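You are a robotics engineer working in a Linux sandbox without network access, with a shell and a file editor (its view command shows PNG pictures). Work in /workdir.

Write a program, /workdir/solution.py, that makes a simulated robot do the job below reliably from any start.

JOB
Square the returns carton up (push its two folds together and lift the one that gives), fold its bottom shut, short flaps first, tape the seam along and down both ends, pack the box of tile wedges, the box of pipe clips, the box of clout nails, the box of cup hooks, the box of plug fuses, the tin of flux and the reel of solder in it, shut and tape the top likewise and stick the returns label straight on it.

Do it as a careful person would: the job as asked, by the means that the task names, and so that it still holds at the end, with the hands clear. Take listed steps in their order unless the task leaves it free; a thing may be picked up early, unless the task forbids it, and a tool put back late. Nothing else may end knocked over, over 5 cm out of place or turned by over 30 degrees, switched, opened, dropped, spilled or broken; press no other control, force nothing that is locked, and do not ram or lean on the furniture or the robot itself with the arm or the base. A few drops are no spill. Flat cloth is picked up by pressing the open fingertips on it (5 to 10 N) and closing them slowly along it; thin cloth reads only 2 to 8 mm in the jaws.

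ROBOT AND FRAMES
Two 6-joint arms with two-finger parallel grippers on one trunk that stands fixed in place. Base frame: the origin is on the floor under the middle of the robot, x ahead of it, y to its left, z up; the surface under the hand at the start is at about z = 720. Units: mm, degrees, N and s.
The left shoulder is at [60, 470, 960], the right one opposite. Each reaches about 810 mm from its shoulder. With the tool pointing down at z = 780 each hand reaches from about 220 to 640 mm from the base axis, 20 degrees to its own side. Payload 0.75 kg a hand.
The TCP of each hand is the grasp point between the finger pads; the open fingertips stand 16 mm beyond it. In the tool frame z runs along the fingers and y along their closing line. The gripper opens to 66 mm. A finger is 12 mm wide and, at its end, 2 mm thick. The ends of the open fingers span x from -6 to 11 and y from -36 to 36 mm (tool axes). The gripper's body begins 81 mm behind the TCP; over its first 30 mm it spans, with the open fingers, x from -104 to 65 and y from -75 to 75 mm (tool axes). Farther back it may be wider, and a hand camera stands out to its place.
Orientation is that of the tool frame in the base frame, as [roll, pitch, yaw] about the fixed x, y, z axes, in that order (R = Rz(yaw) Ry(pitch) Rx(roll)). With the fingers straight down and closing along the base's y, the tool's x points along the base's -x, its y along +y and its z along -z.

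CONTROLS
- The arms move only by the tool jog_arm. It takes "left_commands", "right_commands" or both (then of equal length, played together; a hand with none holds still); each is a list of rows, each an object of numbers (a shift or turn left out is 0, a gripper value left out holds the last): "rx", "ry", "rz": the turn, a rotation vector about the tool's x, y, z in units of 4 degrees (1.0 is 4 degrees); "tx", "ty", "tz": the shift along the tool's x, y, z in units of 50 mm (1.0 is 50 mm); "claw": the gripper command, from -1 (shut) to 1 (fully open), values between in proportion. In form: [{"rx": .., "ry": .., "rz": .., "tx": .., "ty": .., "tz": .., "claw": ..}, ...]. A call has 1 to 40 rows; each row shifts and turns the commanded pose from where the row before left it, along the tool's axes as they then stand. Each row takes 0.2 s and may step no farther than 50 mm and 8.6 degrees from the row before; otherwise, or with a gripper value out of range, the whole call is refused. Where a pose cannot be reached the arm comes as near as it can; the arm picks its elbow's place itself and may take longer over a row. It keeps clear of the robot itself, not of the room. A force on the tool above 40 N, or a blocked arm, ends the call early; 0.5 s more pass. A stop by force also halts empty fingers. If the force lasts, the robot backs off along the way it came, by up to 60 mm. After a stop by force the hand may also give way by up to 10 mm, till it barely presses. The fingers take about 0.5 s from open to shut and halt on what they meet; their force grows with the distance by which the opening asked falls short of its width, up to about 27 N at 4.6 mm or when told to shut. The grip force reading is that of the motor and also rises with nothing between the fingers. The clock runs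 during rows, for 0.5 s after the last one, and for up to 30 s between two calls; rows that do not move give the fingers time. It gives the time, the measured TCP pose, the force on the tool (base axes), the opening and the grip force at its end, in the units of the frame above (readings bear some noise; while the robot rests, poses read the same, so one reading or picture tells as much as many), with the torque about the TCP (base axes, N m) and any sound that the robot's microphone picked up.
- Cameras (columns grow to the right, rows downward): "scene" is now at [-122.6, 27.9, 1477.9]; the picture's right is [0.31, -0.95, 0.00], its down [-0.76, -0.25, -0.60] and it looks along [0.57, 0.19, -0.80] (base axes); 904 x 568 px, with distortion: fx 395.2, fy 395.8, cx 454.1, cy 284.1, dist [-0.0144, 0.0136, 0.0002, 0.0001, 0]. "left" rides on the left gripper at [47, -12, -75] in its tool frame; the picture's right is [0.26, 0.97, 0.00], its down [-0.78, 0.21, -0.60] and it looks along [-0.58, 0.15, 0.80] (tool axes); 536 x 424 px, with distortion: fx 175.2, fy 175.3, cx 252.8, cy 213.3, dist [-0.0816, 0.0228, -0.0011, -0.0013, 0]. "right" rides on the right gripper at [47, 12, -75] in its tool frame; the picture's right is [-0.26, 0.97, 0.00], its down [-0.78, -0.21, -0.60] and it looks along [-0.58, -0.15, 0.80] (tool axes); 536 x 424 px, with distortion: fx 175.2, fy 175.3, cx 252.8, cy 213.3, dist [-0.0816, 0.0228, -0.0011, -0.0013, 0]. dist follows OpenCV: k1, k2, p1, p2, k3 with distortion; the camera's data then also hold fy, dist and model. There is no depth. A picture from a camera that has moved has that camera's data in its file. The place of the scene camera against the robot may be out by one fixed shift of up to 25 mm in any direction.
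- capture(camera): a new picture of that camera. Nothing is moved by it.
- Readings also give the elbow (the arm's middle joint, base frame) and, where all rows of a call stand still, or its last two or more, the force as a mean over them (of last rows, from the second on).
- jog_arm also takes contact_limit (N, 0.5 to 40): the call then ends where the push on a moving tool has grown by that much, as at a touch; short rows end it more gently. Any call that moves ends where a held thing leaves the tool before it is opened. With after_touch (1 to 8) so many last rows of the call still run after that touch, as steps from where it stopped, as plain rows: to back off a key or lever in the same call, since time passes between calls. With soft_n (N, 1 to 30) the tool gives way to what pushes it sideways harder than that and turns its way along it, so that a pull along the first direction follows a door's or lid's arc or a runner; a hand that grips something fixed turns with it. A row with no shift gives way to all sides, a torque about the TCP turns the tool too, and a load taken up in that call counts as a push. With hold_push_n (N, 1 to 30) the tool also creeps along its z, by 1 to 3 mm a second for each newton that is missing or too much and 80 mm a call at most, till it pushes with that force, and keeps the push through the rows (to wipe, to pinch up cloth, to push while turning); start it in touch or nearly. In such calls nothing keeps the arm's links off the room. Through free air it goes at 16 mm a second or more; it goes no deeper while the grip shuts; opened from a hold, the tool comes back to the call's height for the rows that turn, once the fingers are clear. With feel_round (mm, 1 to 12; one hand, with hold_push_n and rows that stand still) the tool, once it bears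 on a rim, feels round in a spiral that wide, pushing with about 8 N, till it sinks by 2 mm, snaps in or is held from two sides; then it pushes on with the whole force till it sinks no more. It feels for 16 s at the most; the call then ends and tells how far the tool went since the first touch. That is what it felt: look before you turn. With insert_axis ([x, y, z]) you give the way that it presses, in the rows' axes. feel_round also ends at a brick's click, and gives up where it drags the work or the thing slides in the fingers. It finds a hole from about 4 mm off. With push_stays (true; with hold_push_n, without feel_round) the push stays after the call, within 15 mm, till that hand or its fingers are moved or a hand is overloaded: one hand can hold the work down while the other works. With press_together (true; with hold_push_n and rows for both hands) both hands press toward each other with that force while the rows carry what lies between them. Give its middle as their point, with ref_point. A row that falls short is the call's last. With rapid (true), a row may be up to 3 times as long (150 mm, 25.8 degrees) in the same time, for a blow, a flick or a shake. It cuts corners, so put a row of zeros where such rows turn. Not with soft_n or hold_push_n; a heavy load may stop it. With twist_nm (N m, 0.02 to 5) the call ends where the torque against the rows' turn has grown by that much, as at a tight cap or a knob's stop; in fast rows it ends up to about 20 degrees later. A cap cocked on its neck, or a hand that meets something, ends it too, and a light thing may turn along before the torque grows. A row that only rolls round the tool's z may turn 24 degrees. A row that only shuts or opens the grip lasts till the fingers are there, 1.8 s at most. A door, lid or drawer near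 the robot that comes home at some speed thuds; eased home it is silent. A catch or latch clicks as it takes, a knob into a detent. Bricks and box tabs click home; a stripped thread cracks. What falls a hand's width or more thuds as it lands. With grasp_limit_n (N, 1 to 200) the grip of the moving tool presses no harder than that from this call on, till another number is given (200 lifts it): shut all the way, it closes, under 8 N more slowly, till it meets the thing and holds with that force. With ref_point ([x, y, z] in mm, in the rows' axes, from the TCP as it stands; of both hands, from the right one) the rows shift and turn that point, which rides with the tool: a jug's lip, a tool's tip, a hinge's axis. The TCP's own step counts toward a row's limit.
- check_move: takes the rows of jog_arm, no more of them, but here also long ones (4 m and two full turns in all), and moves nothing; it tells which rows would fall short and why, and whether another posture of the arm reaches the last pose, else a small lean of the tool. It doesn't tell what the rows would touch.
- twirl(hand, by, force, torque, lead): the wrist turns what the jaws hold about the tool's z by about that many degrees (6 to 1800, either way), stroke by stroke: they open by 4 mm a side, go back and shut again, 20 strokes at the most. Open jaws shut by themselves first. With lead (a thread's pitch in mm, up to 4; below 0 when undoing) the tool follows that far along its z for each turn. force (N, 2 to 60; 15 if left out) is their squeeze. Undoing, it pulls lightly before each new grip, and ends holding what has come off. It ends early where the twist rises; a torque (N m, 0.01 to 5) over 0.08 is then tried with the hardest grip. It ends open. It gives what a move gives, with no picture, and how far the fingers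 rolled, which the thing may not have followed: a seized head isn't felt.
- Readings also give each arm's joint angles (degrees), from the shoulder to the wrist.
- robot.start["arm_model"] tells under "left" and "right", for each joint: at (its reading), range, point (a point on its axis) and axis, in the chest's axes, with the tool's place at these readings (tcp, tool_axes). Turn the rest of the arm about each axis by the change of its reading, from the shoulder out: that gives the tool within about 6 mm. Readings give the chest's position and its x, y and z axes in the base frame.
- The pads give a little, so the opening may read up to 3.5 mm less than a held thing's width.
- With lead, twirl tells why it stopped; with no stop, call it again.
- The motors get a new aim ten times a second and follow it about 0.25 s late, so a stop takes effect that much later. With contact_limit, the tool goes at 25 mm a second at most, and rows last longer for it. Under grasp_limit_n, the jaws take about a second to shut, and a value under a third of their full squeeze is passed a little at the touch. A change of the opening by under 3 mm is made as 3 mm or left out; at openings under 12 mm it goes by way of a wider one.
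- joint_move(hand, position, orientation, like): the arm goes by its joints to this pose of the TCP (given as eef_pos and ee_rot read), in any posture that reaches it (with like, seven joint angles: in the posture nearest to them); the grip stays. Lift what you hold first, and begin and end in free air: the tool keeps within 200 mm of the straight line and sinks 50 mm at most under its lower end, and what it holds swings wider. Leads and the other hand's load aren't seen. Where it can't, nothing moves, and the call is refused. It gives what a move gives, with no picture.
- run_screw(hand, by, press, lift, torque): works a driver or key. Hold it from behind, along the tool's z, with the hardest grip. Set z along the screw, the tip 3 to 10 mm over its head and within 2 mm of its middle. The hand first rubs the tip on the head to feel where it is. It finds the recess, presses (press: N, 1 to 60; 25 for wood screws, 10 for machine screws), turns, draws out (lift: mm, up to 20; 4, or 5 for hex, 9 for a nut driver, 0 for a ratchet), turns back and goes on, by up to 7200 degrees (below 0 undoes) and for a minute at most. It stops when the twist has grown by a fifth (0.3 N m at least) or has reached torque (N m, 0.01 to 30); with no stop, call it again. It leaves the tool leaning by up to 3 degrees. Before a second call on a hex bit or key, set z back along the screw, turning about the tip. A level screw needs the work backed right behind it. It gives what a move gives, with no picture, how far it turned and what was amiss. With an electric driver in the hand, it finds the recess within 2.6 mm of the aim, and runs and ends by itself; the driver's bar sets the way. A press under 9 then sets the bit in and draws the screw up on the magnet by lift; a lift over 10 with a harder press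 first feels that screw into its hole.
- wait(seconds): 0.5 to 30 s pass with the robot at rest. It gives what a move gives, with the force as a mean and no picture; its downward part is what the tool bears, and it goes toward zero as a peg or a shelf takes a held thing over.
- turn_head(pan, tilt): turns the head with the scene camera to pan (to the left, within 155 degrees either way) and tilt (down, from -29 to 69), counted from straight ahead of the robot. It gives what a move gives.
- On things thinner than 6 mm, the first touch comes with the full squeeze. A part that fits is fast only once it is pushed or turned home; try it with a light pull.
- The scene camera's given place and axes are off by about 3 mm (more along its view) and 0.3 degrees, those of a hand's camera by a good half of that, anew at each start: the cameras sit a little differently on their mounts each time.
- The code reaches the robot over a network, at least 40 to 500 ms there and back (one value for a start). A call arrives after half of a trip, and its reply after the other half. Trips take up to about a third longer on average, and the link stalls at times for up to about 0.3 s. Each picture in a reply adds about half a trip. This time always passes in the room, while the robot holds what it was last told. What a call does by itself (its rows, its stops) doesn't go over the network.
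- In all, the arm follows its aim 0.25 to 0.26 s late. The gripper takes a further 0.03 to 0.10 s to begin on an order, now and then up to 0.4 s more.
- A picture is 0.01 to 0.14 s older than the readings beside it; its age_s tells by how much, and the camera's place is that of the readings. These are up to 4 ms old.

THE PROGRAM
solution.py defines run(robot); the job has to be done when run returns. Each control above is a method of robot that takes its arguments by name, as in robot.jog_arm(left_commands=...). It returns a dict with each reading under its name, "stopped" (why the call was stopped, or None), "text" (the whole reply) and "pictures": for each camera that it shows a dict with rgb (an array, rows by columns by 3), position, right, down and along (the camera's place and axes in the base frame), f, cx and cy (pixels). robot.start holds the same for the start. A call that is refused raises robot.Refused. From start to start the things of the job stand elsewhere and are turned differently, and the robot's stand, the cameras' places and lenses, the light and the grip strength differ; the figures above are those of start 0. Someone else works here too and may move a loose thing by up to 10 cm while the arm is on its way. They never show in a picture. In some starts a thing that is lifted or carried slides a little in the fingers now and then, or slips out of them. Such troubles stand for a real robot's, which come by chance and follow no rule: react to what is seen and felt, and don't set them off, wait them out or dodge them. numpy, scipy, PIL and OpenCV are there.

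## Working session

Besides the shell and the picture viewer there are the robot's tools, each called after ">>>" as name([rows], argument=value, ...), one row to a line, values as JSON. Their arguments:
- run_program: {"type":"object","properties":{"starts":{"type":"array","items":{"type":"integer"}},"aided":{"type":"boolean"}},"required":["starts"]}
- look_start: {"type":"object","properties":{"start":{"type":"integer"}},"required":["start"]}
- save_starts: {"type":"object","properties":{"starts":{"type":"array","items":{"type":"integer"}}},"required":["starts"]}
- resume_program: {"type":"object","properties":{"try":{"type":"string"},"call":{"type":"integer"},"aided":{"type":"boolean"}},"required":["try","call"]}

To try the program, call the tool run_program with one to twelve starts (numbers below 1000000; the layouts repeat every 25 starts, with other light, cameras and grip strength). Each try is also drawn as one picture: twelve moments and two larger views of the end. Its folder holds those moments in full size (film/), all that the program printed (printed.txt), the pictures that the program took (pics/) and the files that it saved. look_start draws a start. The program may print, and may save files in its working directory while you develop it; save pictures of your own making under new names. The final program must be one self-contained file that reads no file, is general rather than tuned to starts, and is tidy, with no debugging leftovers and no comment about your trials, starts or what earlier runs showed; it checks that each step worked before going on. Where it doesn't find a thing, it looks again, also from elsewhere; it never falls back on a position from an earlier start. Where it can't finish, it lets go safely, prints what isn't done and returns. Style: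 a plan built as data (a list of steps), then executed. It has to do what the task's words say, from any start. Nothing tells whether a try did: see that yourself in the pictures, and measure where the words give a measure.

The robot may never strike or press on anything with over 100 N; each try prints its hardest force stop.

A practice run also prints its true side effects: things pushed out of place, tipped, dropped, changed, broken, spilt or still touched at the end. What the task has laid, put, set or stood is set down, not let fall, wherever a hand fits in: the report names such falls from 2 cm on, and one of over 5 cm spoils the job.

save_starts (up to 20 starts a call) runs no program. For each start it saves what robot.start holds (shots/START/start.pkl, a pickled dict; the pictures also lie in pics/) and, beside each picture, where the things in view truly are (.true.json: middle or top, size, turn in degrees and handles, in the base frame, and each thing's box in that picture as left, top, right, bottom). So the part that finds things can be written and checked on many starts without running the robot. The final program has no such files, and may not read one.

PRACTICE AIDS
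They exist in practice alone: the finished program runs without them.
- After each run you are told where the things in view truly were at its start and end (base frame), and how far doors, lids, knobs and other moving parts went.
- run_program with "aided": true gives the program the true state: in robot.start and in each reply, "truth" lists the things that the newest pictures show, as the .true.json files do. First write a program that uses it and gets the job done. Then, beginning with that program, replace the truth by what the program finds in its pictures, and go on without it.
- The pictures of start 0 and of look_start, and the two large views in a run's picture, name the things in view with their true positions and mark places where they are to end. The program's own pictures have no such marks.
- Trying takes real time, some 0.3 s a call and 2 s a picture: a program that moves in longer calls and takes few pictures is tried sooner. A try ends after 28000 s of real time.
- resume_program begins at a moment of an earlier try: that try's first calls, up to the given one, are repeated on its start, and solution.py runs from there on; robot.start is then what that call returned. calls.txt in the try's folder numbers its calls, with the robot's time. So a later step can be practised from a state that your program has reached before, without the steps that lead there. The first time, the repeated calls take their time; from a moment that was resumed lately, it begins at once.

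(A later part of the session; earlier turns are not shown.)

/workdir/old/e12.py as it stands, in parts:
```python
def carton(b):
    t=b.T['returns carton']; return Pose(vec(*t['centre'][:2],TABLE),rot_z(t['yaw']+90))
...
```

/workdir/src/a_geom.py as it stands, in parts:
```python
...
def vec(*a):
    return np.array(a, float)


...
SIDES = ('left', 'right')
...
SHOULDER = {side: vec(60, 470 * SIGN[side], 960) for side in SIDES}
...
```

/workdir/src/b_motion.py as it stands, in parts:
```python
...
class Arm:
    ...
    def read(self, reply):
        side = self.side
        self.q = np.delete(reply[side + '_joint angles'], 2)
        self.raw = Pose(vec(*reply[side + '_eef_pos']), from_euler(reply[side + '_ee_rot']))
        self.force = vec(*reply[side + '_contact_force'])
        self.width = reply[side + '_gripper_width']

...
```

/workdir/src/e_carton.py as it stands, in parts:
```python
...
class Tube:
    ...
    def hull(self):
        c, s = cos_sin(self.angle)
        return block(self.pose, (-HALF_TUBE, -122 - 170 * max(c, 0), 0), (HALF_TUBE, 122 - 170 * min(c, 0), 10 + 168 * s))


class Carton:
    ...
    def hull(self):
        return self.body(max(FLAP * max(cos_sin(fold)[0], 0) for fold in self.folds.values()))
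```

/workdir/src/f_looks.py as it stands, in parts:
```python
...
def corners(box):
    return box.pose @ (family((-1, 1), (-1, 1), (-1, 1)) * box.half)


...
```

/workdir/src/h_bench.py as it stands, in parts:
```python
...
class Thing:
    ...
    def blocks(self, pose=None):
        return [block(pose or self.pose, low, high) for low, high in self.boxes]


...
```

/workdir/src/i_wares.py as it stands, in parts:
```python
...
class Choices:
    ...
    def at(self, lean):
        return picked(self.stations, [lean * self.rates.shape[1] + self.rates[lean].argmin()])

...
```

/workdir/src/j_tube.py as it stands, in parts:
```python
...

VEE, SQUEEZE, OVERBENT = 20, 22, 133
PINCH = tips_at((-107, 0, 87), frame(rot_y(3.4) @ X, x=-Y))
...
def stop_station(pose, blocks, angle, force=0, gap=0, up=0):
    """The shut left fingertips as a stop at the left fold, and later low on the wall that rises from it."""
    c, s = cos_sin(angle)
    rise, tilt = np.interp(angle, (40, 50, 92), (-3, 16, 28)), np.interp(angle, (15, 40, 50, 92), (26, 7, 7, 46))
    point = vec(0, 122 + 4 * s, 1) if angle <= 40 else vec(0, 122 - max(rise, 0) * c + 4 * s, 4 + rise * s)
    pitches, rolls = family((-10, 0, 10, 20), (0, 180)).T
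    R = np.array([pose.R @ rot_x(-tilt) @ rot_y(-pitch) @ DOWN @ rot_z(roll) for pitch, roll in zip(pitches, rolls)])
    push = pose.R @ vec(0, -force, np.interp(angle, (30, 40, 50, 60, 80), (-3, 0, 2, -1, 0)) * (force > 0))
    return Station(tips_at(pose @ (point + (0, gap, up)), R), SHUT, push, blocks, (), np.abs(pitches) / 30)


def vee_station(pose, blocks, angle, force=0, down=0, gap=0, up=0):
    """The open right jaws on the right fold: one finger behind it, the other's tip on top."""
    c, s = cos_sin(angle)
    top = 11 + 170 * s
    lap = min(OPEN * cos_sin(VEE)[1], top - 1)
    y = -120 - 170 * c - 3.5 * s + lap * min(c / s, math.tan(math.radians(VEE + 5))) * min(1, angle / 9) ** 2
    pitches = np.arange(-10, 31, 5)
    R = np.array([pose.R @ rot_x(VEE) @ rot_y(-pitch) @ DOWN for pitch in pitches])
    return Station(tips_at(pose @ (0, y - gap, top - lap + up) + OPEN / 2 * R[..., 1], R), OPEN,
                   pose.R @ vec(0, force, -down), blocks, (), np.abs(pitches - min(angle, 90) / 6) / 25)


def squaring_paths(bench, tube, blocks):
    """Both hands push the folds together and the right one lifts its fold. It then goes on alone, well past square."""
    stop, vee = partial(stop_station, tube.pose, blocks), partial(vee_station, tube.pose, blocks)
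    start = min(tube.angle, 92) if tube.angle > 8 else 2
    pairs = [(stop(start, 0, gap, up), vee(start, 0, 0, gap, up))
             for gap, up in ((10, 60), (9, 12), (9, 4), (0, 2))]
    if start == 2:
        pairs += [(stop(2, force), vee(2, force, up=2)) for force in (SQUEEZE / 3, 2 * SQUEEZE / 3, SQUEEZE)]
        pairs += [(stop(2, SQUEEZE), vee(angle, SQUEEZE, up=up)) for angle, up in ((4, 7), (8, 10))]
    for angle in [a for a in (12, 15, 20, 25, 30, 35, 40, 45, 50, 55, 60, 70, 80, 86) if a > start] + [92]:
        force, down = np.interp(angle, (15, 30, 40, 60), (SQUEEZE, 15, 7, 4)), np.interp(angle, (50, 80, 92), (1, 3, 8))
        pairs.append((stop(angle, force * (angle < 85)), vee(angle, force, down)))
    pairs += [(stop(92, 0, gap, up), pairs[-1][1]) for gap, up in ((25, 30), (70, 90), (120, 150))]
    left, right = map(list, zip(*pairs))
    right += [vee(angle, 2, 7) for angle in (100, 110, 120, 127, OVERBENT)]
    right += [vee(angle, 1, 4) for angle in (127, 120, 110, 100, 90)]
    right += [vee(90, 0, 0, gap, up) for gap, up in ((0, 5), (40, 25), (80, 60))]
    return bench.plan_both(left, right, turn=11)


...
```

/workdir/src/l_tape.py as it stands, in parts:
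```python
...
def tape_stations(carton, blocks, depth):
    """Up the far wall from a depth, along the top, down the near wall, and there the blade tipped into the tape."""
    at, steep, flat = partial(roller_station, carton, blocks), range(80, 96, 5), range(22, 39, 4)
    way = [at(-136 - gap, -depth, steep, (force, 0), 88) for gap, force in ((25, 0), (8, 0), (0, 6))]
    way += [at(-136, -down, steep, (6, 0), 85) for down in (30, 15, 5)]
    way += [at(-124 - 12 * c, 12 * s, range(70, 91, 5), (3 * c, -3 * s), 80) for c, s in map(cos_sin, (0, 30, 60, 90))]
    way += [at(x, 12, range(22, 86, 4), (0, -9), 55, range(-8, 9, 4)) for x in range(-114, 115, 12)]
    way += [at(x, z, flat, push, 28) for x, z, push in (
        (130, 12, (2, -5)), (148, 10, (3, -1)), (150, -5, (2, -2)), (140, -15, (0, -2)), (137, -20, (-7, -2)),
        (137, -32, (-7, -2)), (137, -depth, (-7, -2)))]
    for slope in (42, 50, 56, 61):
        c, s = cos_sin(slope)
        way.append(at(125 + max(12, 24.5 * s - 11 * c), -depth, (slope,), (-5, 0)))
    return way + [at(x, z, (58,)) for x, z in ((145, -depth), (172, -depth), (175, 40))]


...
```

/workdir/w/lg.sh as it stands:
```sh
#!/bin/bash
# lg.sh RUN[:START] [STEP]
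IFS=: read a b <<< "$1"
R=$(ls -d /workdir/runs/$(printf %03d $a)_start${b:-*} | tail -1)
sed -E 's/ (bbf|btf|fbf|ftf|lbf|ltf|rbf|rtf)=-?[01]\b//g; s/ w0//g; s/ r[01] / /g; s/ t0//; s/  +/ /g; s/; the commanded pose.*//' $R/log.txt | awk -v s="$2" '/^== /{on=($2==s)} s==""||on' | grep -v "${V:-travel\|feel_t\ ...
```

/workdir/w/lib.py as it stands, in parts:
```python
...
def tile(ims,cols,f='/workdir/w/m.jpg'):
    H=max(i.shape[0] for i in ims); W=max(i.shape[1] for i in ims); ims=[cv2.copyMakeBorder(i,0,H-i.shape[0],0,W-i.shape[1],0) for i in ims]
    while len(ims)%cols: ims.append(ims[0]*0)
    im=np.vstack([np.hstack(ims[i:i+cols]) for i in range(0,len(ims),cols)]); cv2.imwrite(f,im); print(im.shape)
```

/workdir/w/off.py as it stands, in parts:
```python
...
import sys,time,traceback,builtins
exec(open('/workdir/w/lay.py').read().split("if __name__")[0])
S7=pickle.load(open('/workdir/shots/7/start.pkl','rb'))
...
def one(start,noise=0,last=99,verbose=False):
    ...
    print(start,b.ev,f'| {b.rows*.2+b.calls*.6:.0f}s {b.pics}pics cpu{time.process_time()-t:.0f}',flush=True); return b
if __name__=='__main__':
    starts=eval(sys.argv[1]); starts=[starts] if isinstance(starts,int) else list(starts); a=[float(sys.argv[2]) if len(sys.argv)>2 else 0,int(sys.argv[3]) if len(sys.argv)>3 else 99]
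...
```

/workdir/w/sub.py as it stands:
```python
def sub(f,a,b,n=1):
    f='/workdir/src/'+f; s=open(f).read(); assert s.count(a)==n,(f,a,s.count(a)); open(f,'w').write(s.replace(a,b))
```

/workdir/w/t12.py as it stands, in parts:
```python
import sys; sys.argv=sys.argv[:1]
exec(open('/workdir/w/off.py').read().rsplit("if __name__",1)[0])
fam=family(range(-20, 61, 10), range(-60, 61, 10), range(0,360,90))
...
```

```bash
cd /workdir; for s in 1 5 6 8 2; do echo "--- $s"; w/lg.sh 83:$s 3 | awk '/^== 4/{exit} {print}' | grep -v 'felt\|^==' | cut -c1-150 | tail -n +4 | grep -v '^[0-9]* square R.* 9[0-9][0-9] e' | head -22; done
```

```text
--- 1
117 square L 343,92,737 e -2,-2,1 F -5,27,8 R 352,-298,767 e 4,-7,-2 F 1,-24,-3 w66
118 square L 345,92,737 e 0,1,0 F -4,10,1 R 347,-251,846 e 2,1,2 F 1,-7,0 w66
119 square L 346,86,757 e 0,1,1 F 5,0,0 R 345,-205,886 e 1,3,4 F -2,-4,0 w66
120 square L 344,105,762 e -1,2,-2 F 1,0,1 R 342,-126,904 e 0,2,-1 F -2,-4,10 w66
121 square L 344,223,913 e 0,0,0 F 3,-2,-2
122 square R 337,-36,854 e -5,1,-4 F -3,-5,5 w66
124 square R 342,-212,964 e 0,1,0 F 2,2,-1 w66
 [127s] C 349,-39,722 y-91 rw=93
 carton 346,-36,0 -> 343,-42,-1 95 q0.91
--- 5
96 square L 419,86,736 e 0,-3,0 F -2,26,4 R 371,-299,764 e 0,-7,-4 F -4,-23,-3 w66
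97 square L 420,87,737 e 1,0,0 F -2,8,1 R 377,-250,846 e 2,3,2 F -1,-4,-1 w66
98 square L 420,78,760 e 2,-3,4 F 5,-2,-1 R 377,-208,884 e -2,1,2 F -2,-5,0 w66
99 square L 426,106,762 e 6,7,-1 F 0,3,2 R 388,-131,903 e 1,-1,-1 F -3,-8,6 w66
100 square L 435,217,913 e 1,-1,0 F 3,-2,-1
101 square R 394,-40,853 e -5,0,-5 F -4,-7,9 w66
103 square R 375,-215,966 e -2,-1,1 F 2,2,1 w66
 [106s] C 400,-44,722 y-98 rw=93
 carton 403,-39,-7 -> 407,-3,-7 -79 q0.87
!! square the carton up: the carton is not square
 [107s] C 400,-44,722 y-98 rw=93
 carton 407,-3,-7 -> 400,-48,-8 94 q0.89
110 square L 422,99,767 e 0,0,0 F -2,2,1 R 381,-147,908 e -1,1,-1 F 1,0,2 w66
112 square L 436,209,911 e -1,1,-2 F 3,-2,-2 R 381,-134,902 e -2,5,-2 F -1,-1,6 w66
112 square L 436,209,911 e -1,1,-2 F 3,-2,-2 R 381,-134,902 e -2,5,-2 F -1,-1,6 w66
113 square L 435,209,911 e -2,1,-2 F 2,0,-2
114 square R 391,-48,853 e -5,1,-5 F -4,-6,7 w66
116 square R 370,-224,964 e -1,-1,0 F 3,2,0 w66
 [119s] C 398,-54,722 y-97 rw=94
 carton 400,-48,-8 -> 397,-57,-8 -95 q0.89
--- 6
92 square L 357,113,734 e 1,-2,-1 F -5,25,6 R 396,-276,765 e 3,-9,-3 F 1,-24,-2 w66
 TROUBLE stopped in row 3 (right hand): the arm was blocked
93 square L 357,113,735 e 0,0,0 F 0,2,3 R 399,-275,772 e 0,0,0 F 0,0,1 w66
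!! square the carton up: stopped in row 3 (right hand): the arm was blocked
 [100s] C 389,73,722 y-89
 carton 369,-13,6 -> 396,77,1 0 q0.95
103 square L 396,215,738 e 0,1,-1 F -2,1,2 R 405,-195,752 e 2,1,1 F 0,0,2 w66
109 square L 399,204,737 e 4,-2,2 F -5,25,6 R 406,-185,763 e 3,-7,-5 F -1,-26,-2 w66
110 square L 399,202,738 e 3,-1,1 F -3,8,3 R 400,-137,847 e 0,3,3 F -1,-6,-1 w66
111 square L 398,195,758 e 2,-2,2 F 4,1,0 R 398,-95,882 e 0,0,0 F -3,-7,2 w66
112 square L 397,216,763 e 1,0,0 F 1,-1,1 R 395,-16,902 e 1,0,-2 F -2,-5,6 w66
113 square L 390,336,913 e 0,1,0 F 0,0,-3
114 square R 388,75,853 e -4,0,-5 F -5,-8,7 w66
116 square R 394,-100,963 e -2,1,-1 F 3,3,0 w66
 [119s] C 388,68,722 y-89 bw=87 lw=93
 carton 396,77,1 -> 395,75,1 91 q0.93
--- 8
 find reel of solder 2 640,-574,81 q0.50 err 3,2,0
104 square L 376,39,739 e -2,-1,0 F -2,3,2 R 371,-371,752 e -4,0,0 F 0,0,2 w66
112 square L 378,31,736 e -1,0,0 F -4,27,8 R 374,-360,768 e -1,-7,-1 F 0,-24,-3 w66
113 square L 378,28,737 e 0,0,0 F -4,11,2 R 373,-314,845 e 0,1,1 F 0,-6,0 w66
114 square L 378,21,759 e 0,-2,4 F 4,-2,1 R 372,-270,883 e 0,0,1 F 0,-4,-1 w66
115 square L 379,41,768 e 0,0,5 F 1,-1,1 R 370,-189,902 e -2,1,-2 F 0,-3,7 w66
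116 square L 379,161,914 e -1,1,1 F 4,-2,-1
117 square R 369,-99,853 e -4,1,-5 F -4,-4,7 w66
119 square R 368,-275,963 e -3,1,-1 F 2,1,-1 w66
 [122s] C 372,-100,722 y-92 bw=87 rw=93
 carton 377,-98,-1 -> 377,-101,-1 94 q0.87
--- 2
80 square L 414,130,737 e -1,0,2 F 1,25,7 R 344,-254,764 e -2,-6,-4 F -4,-25,-2 w66
81 square L 414,129,738 e 0,2,1 F -2,10,0 R 351,-209,845 e 0,1,1 F 0,-5,0 w66
82 square L 414,120,760 e 1,-1,4 F 5,0,0 R 358,-166,883 e 0,-1,1 F -3,-7,4 w66
83 square L 416,139,764 e 1,0,1 F 1,0,2 R 370,-87,903 e -1,0,-1 F -2,-3,8 w66
84 square L 438,257,916 e 1,0,3 F 1,0,-3
85 square R 382,1,854 e -5,-1,-4 F -3,-6,8 w66
87 square R 355,-171,964 e -1,1,0 F 1,4,-1 w66
 [90s] C 391,0,722 y-100 lw=93 rw=93
 carton 391,3,-10 -> 391,0,-10 -91 q0.91
```

```bash
cd /workdir; for s in 1 5 6 8 2; do echo "--- $s"; w/lg.sh 83:$s 6 | grep 'tread R\|roller\|cover\|tape R' | cut -c1-120 | paste -s -d' ' | sed 's/heard://g; s/ [0-9]* t\(read\|ape\) R [0-9,-]* /\n/g; s/  */ /g' | tail -n +2 | grep -v '^$' | awk 'NR<=6 || /cover/ || S==6' S=$s | cut -c1-90; done
```

```text
--- 1
e -1,0,-6 F 2,3,1 w22 rip, rip, rip rip, rip
e 7,-1,-2 F -4,1,-2 w22 rip, rip, rip, rip rip
e -1,1,1 F 0,2,-6 w22 rip, snap cover 1.00
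--- 5
e 3,-1,-5 F 0,-4,1 w22 rip rip, rip
e 4,0,-2 F -6,2,-1 w22 rip, rip, rip, rip, rip rip
e -1,2,0 F 1,2,-7 w22 rip, snap cover 1.00
--- 6
e 21,-15,-10 r3 F 5,-4,-2 w23 rip
e 20,-1,5 r6 F -1,2,3 w22 snap
e 0,0,-1 F 1,2,-7 w22 cover 0.19 !! tape the bottom: the tape does not cover the seam
e -2,4,-1 r2 F 10,1,-3 w22
e 0,-2,-6 F 1,-1,0 w22 rip, rip rip, rip, rip
e 5,0,0 F -6,1,0 w23 rip, rip, rip, rip, rip, rip rip
e 1,1,1 F 1,1,-7 w22 rip, snap cover 1.00
--- 8
e 0,-2,-4 F -1,-2,1 w22 rip, rip, rip rip
e 3,-3,0 F -5,2,-1 w22 rip, rip, rip, rip, rip rip
e -2,1,2 F 0,2,-7 w22 rip, snap cover 1.00
--- 2
e 1,-1,-7 r2 F 0,-3,1 w23 rip rip, rip
e -3,1,2 F -8,2,0 w22 rip, rip, rip, rip rip, rip
e 1,1,-2 F 1,2,-7 w22 rip, snap cover 1.00
```

```bash
cd /workdir; ls runs/083_start6 | grep -v pkl | head -30 | tr '\n' ' '; sed -n '92,94p' runs/083_start6/calls.txt | cut -c1-300; grep -A12 'TROUBLE stopped in row 3' runs/083_start6/log.txt | cut -c1-150; w/lg.sh 83:6 6 | head -18 | cut -c1-140; grep -h 'TROUBLE' runs/0[678]*/log.txt | sed 's/row [0-9]*//; s/at [0-9]* N//' | cut -c1-150| sort | uniq -c | sort -rn | head
```

```text
calls.txt film film.png log.txt pics printed.txt solution.py state00.pk state01.pk state02.pk state03.pk state04.pk state05.pk state06.pk state07.pk 92 260.8 s jog_arm
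93 262.0 s jog_arm
94 268.4 s jog_arm
   TROUBLE stopped in row 3 (right hand): the arm was blocked; the commanded pose is now the measured one
93 square L 357,113,735 e 0,0,0 r0 F 0,2,3 w0 R 399,-275,772 e 0,0,0 r0 F 0,0,1 w66
!! square the carton up: stopped in row 3 (right hand): the arm was blocked; the commanded pose is now the measured one
94 back_out R 397,-284,807 e 1,1,0 r0 F 3,2,-3 w66
95 travel R 321,-469,1051 e 1,2,-1 r0 F 0,0,-2 w66
97 back_out L 358,124,802 e 3,-2,5 r1 F 3,-2,-5 w0
98 travel L 314,465,1056 e 0,1,2 r1 F 0,0,-2 w0 heard:thud
   [100s] C 389,73,722 y-89 t0
   carton 369,-13,6 -> 396,77,1 0 q0.95
101 travel L 394,215,795 e 2,-1,0 r0 F 0,1,1 w0
102 travel R 403,-198,807 e 1,0,0 r0 F -3,-2,1 w66
103 square L 396,215,738 e 0,1,-1 r0 F -2,1,2 w0 R 405,-195,752 e 2,1,1 r0 F 0,0,2 w66
104 feel_table L 397,216,738 e 1,1,1 r0 F -6,6,11 w0
== 6 tape the bottom n=157 t=508 cpu=87
 [158s] C 394,-3,856 y164 t90 bbf=53 bw=91 lbf=92 rbf=88
 carton 375,-85,165 -> 375,-85,165 q0.88
161 tape L 269,-55,916 e 0,1,-4 F -1,0,16 w66
 hand sees tape gun q0.54 339,-461,11 -> 339,-458,12 err 9,4,2
165 take_gun R 387,-449,740 e -2,-1,0 F 0,0,1 w50
167 take_gun R 387,-448,809 e -1,0,-1 F 3,-1,-6 w22
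169 tape R 538,-117,1034 e -3,3,-4 r2 F 11,2,-4 w22 heard:rip
171 tape R 351,-78,1059 e 21,-15,-10 r3 F 5,-4,-2 w23 heard:rip
172 tape L 266,-59,921 e -4,-2,1 F 0,1,7 w66
173 tape L 268,-58,961 e -1,-2,1 F 0,0,-2 w66
174 tape L 260,19,970 e 0,0,0 F 0,-4,-1
176 tape L 416,-15,926 e 1,-1,3 F 4,-3,22
178 tape R 127,-4,1015 e 20,-1,5 r6 F -1,2,3 w22 heard:snap
180 tape R 149,-13,1122 e 0,0,-1 F 1,2,-7 w22
181 tape L 415,-13,961 e 0,1,1 F 1,-1,-3
184 put_back R 388,-451,740 e 0,0,0 F -3,0,0 w22
185 put_back R 388,-451,739 e 0,0,-1 F -3,0,5 w22
      6    TROUBLE stopped in  (left hand): the arm was blocked (hand on something outside); the commanded pose is now the measured one
      3    TROUBLE stopped in  (right hand): the force on the tool passed its limit  (the readings are from after the stop); the commanded pose is now the me
      3    TROUBLE stopped in  (right hand): the force on the tool passed its limit  (the readings are from after the stop); the commanded pose is now the m
      2    TROUBLE stopped in  (right hand): the held thing left the tool; the commanded pose is now the measured one
      2    TROUBLE stopped in  (right hand): the arm was blocked (hand on something outside); the commanded pose is now the measured one
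      2    TROUBLE an arm fell short at  (row 15: the arm would meet the other arm; short by 4.0 mm and 3.0 degrees)
      1    TROUBLE stopped in  (right hand): the arm was blocked; the commanded pose is now the measured one
      1    TROUBLE stopped in  (left hand): the held thing left the tool; the commanded pose is now the measured one
      1    TROUBLE an arm fell short at  (row 8: joint 5 at its end (1 is at the shoulder); short by 36.0 mm and 6.0 degrees)
      1    TROUBLE an arm fell short at  (row 5: the arm would meet the other arm; short by 6.0 mm and 3.0 degrees)
```

```bash
cd /workdir
python3 - <<'Q'
exec(open('/workdir/w/sub.py').read())
sub('l_tape.py','''    way += [at(-124 - 12 * c, 12 * s, range(70, 91, 5), (3 * c, -3 * s), 80) for c, s in map(cos_sin, (0, 30, 60, 90))]
    way += [at(x, 12, range(22, 86, 4), (0, -9), 55, range(-8, 9, 4)) for x in range(-114, 115, 12)]
''','''    way += [at(-124 - 12 * c, 12 * s, range(70, 91, 5), (3, -2 * s), 80) for c, s in map(cos_sin, (0, 30, 60, 90))]
    way += [at(x, 12, range(22, 86, 4), (1.5, -min(9, (x + 132) / 4.5)), 55, range(-8, 9, 4)) for x in range(-114, 115, 12)]
''')
sub('j_tube.py','''VEE, SQUEEZE, OVERBENT = 20, 22, 133''','''VEE, OVERBENT, NEARER = 20, 133, -25''')
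sub('j_tube.py','''    point = vec(0, 122 + 4 * s, 1) if angle <= 40 else vec(0, 122 - max(rise, 0) * c + 4 * s, 4 + rise * s)''','''    point = vec(NEARER, 122 - max(rise, 0) * c + 4 * s, 1 if angle <= 40 else 4 + rise * s)''')
sub('j_tube.py','''pose @ (0, y - gap, top - lap + up)''','''pose @ (NEARER, y - gap, top - lap + up)''')
sub('j_tube.py','''    start = min(tube.angle, 92) if tube.angle > 8 else 2
''','''    start = min(tube.angle, 92) if tube.angle > 8 else 2
    squeeze = min(21, 6400 / ((tube.pose @ (NEARER, -290, 0))[0] - SHOULDER['right'][0]))
''')
a=open('/workdir/src/j_tube.py').read().replace('SQUEEZE','squeeze'); open('/workdir/src/j_tube.py','w').write(a)
Q
cat > w/dr.py <<'Q'
# dr.py STARTS.. : run offline to the failure, draw the table
import sys; A=sys.argv[1:]; sys.argv=['x']
exec(open('/workdir/w/off.py').read().split("if __name__")[0])
COL=[(0,220,220),(255,80,0),(0,130,255),(0,160,0),(200,0,200),(0,0,230),(60,60,60)]
def draw(b,room=None,k=0.42,txt=''):
    im=np.full((int(700*k),int(1250*k),3),255,np.uint8); px=lambda p:(int((560-p[1])*k),int((830-p[0])*k))
    def poly(box,c,t=1): P=corners(box); H=cv2.convexHull(np.array([px(p) for p in P])); (cv2.fillConvexPoly(im,H,c) if t<0 else cv2.polylines(im,[H],True,c,t))
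    for r,c in ((room,(200,200,255)),(b.reserved,(255,225,200))):
        if r is not None:
            for p,q in zip(*r): cv2.circle(im,px(p),int(q*k),c,-1)
    cv2.rectangle(im,px(b.low),px(b.high),(150,150,150),1)
    for x in b.gun.blocks(b.gun_home)+b.label.blocks(): poly(x,(0,0,120))
    poly(b.carton.hull(),(30,90,150),2)
    for s in SIDES: cv2.circle(im,px(SHOULDER[s]),int(640*k),(180,180,180),1)
    for w,c,h in zip(b.wares,COL,b.first):
        poly(w.blocks(h)[0],c,1)
        if w.pose and not w.slot: poly(w.blocks()[0],c,-1)
    cv2.putText(im,txt,(3,14),0,0.5,(0,0,0),1); return im
_mr=make_room
def make_room(b,room,*a): b.lastroom=room; _mr(b,room,*a)
_s=survey_
def survey_(b): _s(b); b.first=[w.pose for w in b.wares]; b.lastroom=None
def job(s): b=one(int(s)); return draw(b,b.lastroom,txt=s)
if __name__=='__main__':
    import multiprocessing as mp
    tile(mp.Pool(2).map(job,A,1),2)
Q
export OMP_NUM_THREADS=1 OPENBLAS_NUM_THREADS=1; time python3 w/dr.py 3 12 4 19 24 14 16 0 | cut -c1-260
```

```text
Traceback (most recent call last):
  File "/workdir/w/dr.py", line 3, in <module>
    exec(open('/workdir/w/off.py').read().split("if __name__")[0])
    ~~~~^^^^^^^^^^^^^^^^^^^^^^^^^^^^^^^^^^^^^^^^^^^^^^^^^^^^^^^^^^
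  File "<string>", line 3
    exec(open('/workdir/w/lay.py').read().split("
                                                ^
SyntaxError: unterminated string literal (detected at line 3)

real	0m0.220s
user	0m0.090s
sys	0m0.015s
```

View /workdir/w/m.jpg

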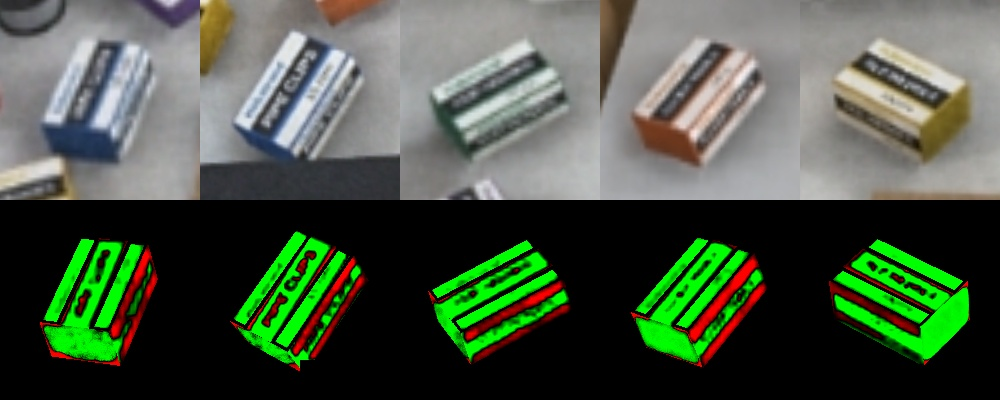

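```bash
cd /workdir; wc -l src/*.py; cat w/b.sh; cat w/off.py; cat w/dr.py
```

```text
   208 src/a_geom.py
   253 src/b_motion.py
   185 src/c_sight.py
   269 src/d_space.py
    91 src/dev.py
    58 src/e_carton.py
    88 src/f_looks.py
   195 src/g_eyes.py
   255 src/h_bench.py
   291 src/i_wares.py
   229 src/j_tube.py
   193 src/k_flaps.py
   159 src/l_tape.py
    86 src/m_label.py
    76 src/z_plan.py
  2636 total
#!/bin/bash
# b.sh LAST ONCE [RUNDIR STEP] : build a dev solution.py (stop after step LAST; ONCE=max tries or 0; resume at STEP)
cd /workdir
python3 - "$@" <<'Q'
import sys,pickle,base64,glob,os
a=b=''
if len(sys.argv)>3:
    d=sorted(glob.glob(f'runs/{sys.argv[3]}*'))[-1]; n,a,b=pickle.load(open(f'{d}/state{int(sys.argv[4]):02d}.pk','rb')); a,b=(base64.b64encode(x).decode() for x in(a,b)); print('resume',d[5:],'call',n)
src=''.join(open(f).read() for f in sorted(glob.glob('src/[a-z]_*.py')))+f'\nLAST,ONCE={sys.argv[1]},{sys.argv[2]}\nRESUME={a!r}\nRESUME0={b!r}\n'+open('src/dev.py').read()+(open(os.environ['EXP']).read() if os.environ.get('EXP') else '')
compile(src,'solution.py','exec'); open('solution.py','w').write(src)
Q
python3 - <<'Q'
import os,pickle,runpy
os.chdir('/workdir/w/dry'); G=runpy.run_path('/workdir/solution.py')
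class R: start=pickle.load(open('/workdir/shots/7/start.pkl','rb'))
G['Dev'](R)
Q
# offline run of the whole plan on a kinematic robot with perfect (noisy) sight: off.py STARTS [noise] [last step]
import sys,time,traceback,builtins
exec(open('/workdir/w/lay.py').read().split("if __name__")[0])
S7=pickle.load(open('/workdir/shots/7/start.pkl','rb'))
LAY=pickle.load(open('/workdir/w/layouts.pk','rb'))
class Fake:
    class Refused(Exception): pass
    start=S7
class Off(Bench):
    def call(s,control,**k): s.calls+=1; s.heard+='rip snap'; return {'stopped':None}
    def play(s,knots,tries=3):
        s.calls+=1; s.rows+=len(next(iter(knots.values()))); s.heard+='rip'
        for side,run in knots.items():
            a=s.arms[side]; a.trail+=[k.q for k in run]; a.q=a.aim=a.order=run[-1].q; a.push=run[-1].push
            for k in run:
                if k.opening is not None: a.opening=k.opening
    def pin(s,side): s.arms[side].exact=True
    def grip(s,**k):
        for side,o in k.items():
            a=s.arms[side]; a.opening=a.width=o; tip=a.goal@(TIP*Z)
            if o==0:
                for w in s.loose():
                    if norm(w.pose.p-tip)<30: a.width=w.size[1]-2
                if s.gun.pose and norm(s.gun.pose@(60,0,7)-tip)<10: a.width=22
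    def capture(s,c): s.pics+=1
    def review(s,*t): s.look(); s.follow_carton(None)
    def follow_carton(s,v,shaped=False):
        c=s.carton
        if getattr(c,'seen',None) is not c.pose:
            if hasattr(c,'seen') or not isinstance(c,Tube): c.pose=c.pose@slid(*(s.rng.uniform(-1,1,3)*s.noise*(1,1,.35)))
            c.seen=c.pose
    def sight_carton(s,v,pose=None,shaped=False): return Fit(s.carton.pose,(53,53),1,1,1,1)
    def check_from_hand(s,t,side): s.pics+=1
    def find(s,t,v): return False
    def sight(s,t,*a,**k): return Fit(t.pose,(),-1,1,1,1)
    def find_again(s,t,v): pass
    def plan(s,side,st,**k):
        p=Bench.plan(s,side,st,**k); s.last=p; return p
    def reach_for(s,*ps):
        s.worst=max(s.worst,*(p.cost for p in ps)); Bench.reach_for(s,*ps)
def survey_(b):
    L=LAY[b.start]; b.carton=Tube(on_table(*L['carton']),2); b.gun.pose=on_table(*L['gun']); b.label.pose=on_table(*L['label'])
    for w in b.wares: w.pose=on_table(*L[w.name])
    take_stock(b)
def tape_cover(*a): return 1
def stuck_label(b): b.look(); return Fit(b.carton.pose@Pose(vec(0,40,105),np.eye(3)),(),1,1,1,1)
_convey,_drag=convey,drag
def convey(b,w,g,r):
    b.ev+=f"{'p' if isinstance(r,Slot) else 'T'}{b.wares.index(w)}{g.side[0]}{g.cost:.1f} "; _convey(b,w,g,r)
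def drag(b,w,room):
    p=w.pose; r=_drag(b,w,room)
    if w.pose is not p: b.ev+=f'D{b.wares.index(w)} '
    return r
def one(start,noise=0,last=99,verbose=False):
    b=Off(Fake); b.start=start; b.calls=b.rows=b.pics=0; b.noise=noise; b.rng=np.random.default_rng(start+100*int(noise)); b.ev=''; t=time.process_time(); b.hist=[]
    for i,st in enumerate(PLAN[:last+1]):
        b.worst=0; p0=b.carton and b.carton.pose
        try:
            (survey_ if i==0 else st.act)(b)
            if st.act is square: b.look(); b.follow_carton(None)
            elif i: st.check(b)
        except Trouble as e:
            b.ev+=f'FAIL[{i} {st.words}: {e}]'
            if verbose: traceback.print_exc()
            break
        if st.act is lay_out and b.carton.pose is not p0: b.ev+='K(%d,%d,%d) '%(*(b.carton.pose.p-p0.p)[:2],yaw_of(b.carton.pose)-yaw_of(p0))
        if b.worst>2.5 and 'pack' not in st.words: b.ev+=f'!{i}:{b.worst:.1f} '
        b.hist.append([w.pose for w in b.wares])
    print(start,b.ev,f'| {b.rows*.2+b.calls*.6:.0f}s {b.pics}pics cpu{time.process_time()-t:.0f}',flush=True); return b
if __name__=='__main__':
    starts=eval(sys.argv[1]); starts=[starts] if isinstance(starts,int) else list(starts); a=[float(sys.argv[2]) if len(sys.argv)>2 else 0,int(sys.argv[3]) if len(sys.argv)>3 else 99]
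    if len(starts)==1: one(starts[0],*a,True)
    else:
        import multiprocessing as mp
        def job(s):
            try: one(s,*a)
            except Exception: print(s,traceback.format_exc()[-600:])
        with mp.Pool(2) as P: P.map(job,starts,1)
# dr.py STARTS.. : run offline to the failure, draw the table
import sys; A=sys.argv[1:]; sys.argv=['x']
exec(open('/workdir/w/off.py').read().split("if __name__")[0])
COL=[(0,220,220),(255,80,0),(0,130,255),(0,160,0),(200,0,200),(0,0,230),(60,60,60)]
def draw(b,room=None,k=0.42,txt=''):
    im=np.full((int(700*k),int(1250*k),3),255,np.uint8); px=lambda p:(int((560-p[1])*k),int((830-p[0])*k))
    def poly(box,c,t=1): P=corners(box); H=cv2.convexHull(np.array([px(p) for p in P])); (cv2.fillConvexPoly(im,H,c) if t<0 else cv2.polylines(im,[H],True,c,t))
    for r,c in ((room,(200,200,255)),(b.reserved,(255,225,200))):
        if r is not None:
            for p,q in zip(*r): cv2.circle(im,px(p),int(q*k),c,-1)
    cv2.rectangle(im,px(b.low),px(b.high),(150,150,150),1)
    for x in b.gun.blocks(b.gun_home)+b.label.blocks(): poly(x,(0,0,120))
    poly(b.carton.hull(),(30,90,150),2)
    for s in SIDES: cv2.circle(im,px(SHOULDER[s]),int(640*k),(180,180,180),1)
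    for w,c,h in zip(b.wares,COL,b.first):
        poly(w.blocks(h)[0],c,1)
        if w.pose and not w.slot: poly(w.blocks()[0],c,-1)
    cv2.putText(im,txt,(3,14),0,0.5,(0,0,0),1); return im
_mr=make_room
def make_room(b,room,*a): b.lastroom=room; _mr(b,room,*a)
_s=survey_
def survey_(b): _s(b); b.first=[w.pose for w in b.wares]; b.lastroom=None
def job(s): b=one(int(s)); return draw(b,b.lastroom,txt=s)
if __name__=='__main__':
    import multiprocessing as mp
    tile(mp.Pool(2).map(job,A,1),2)
```

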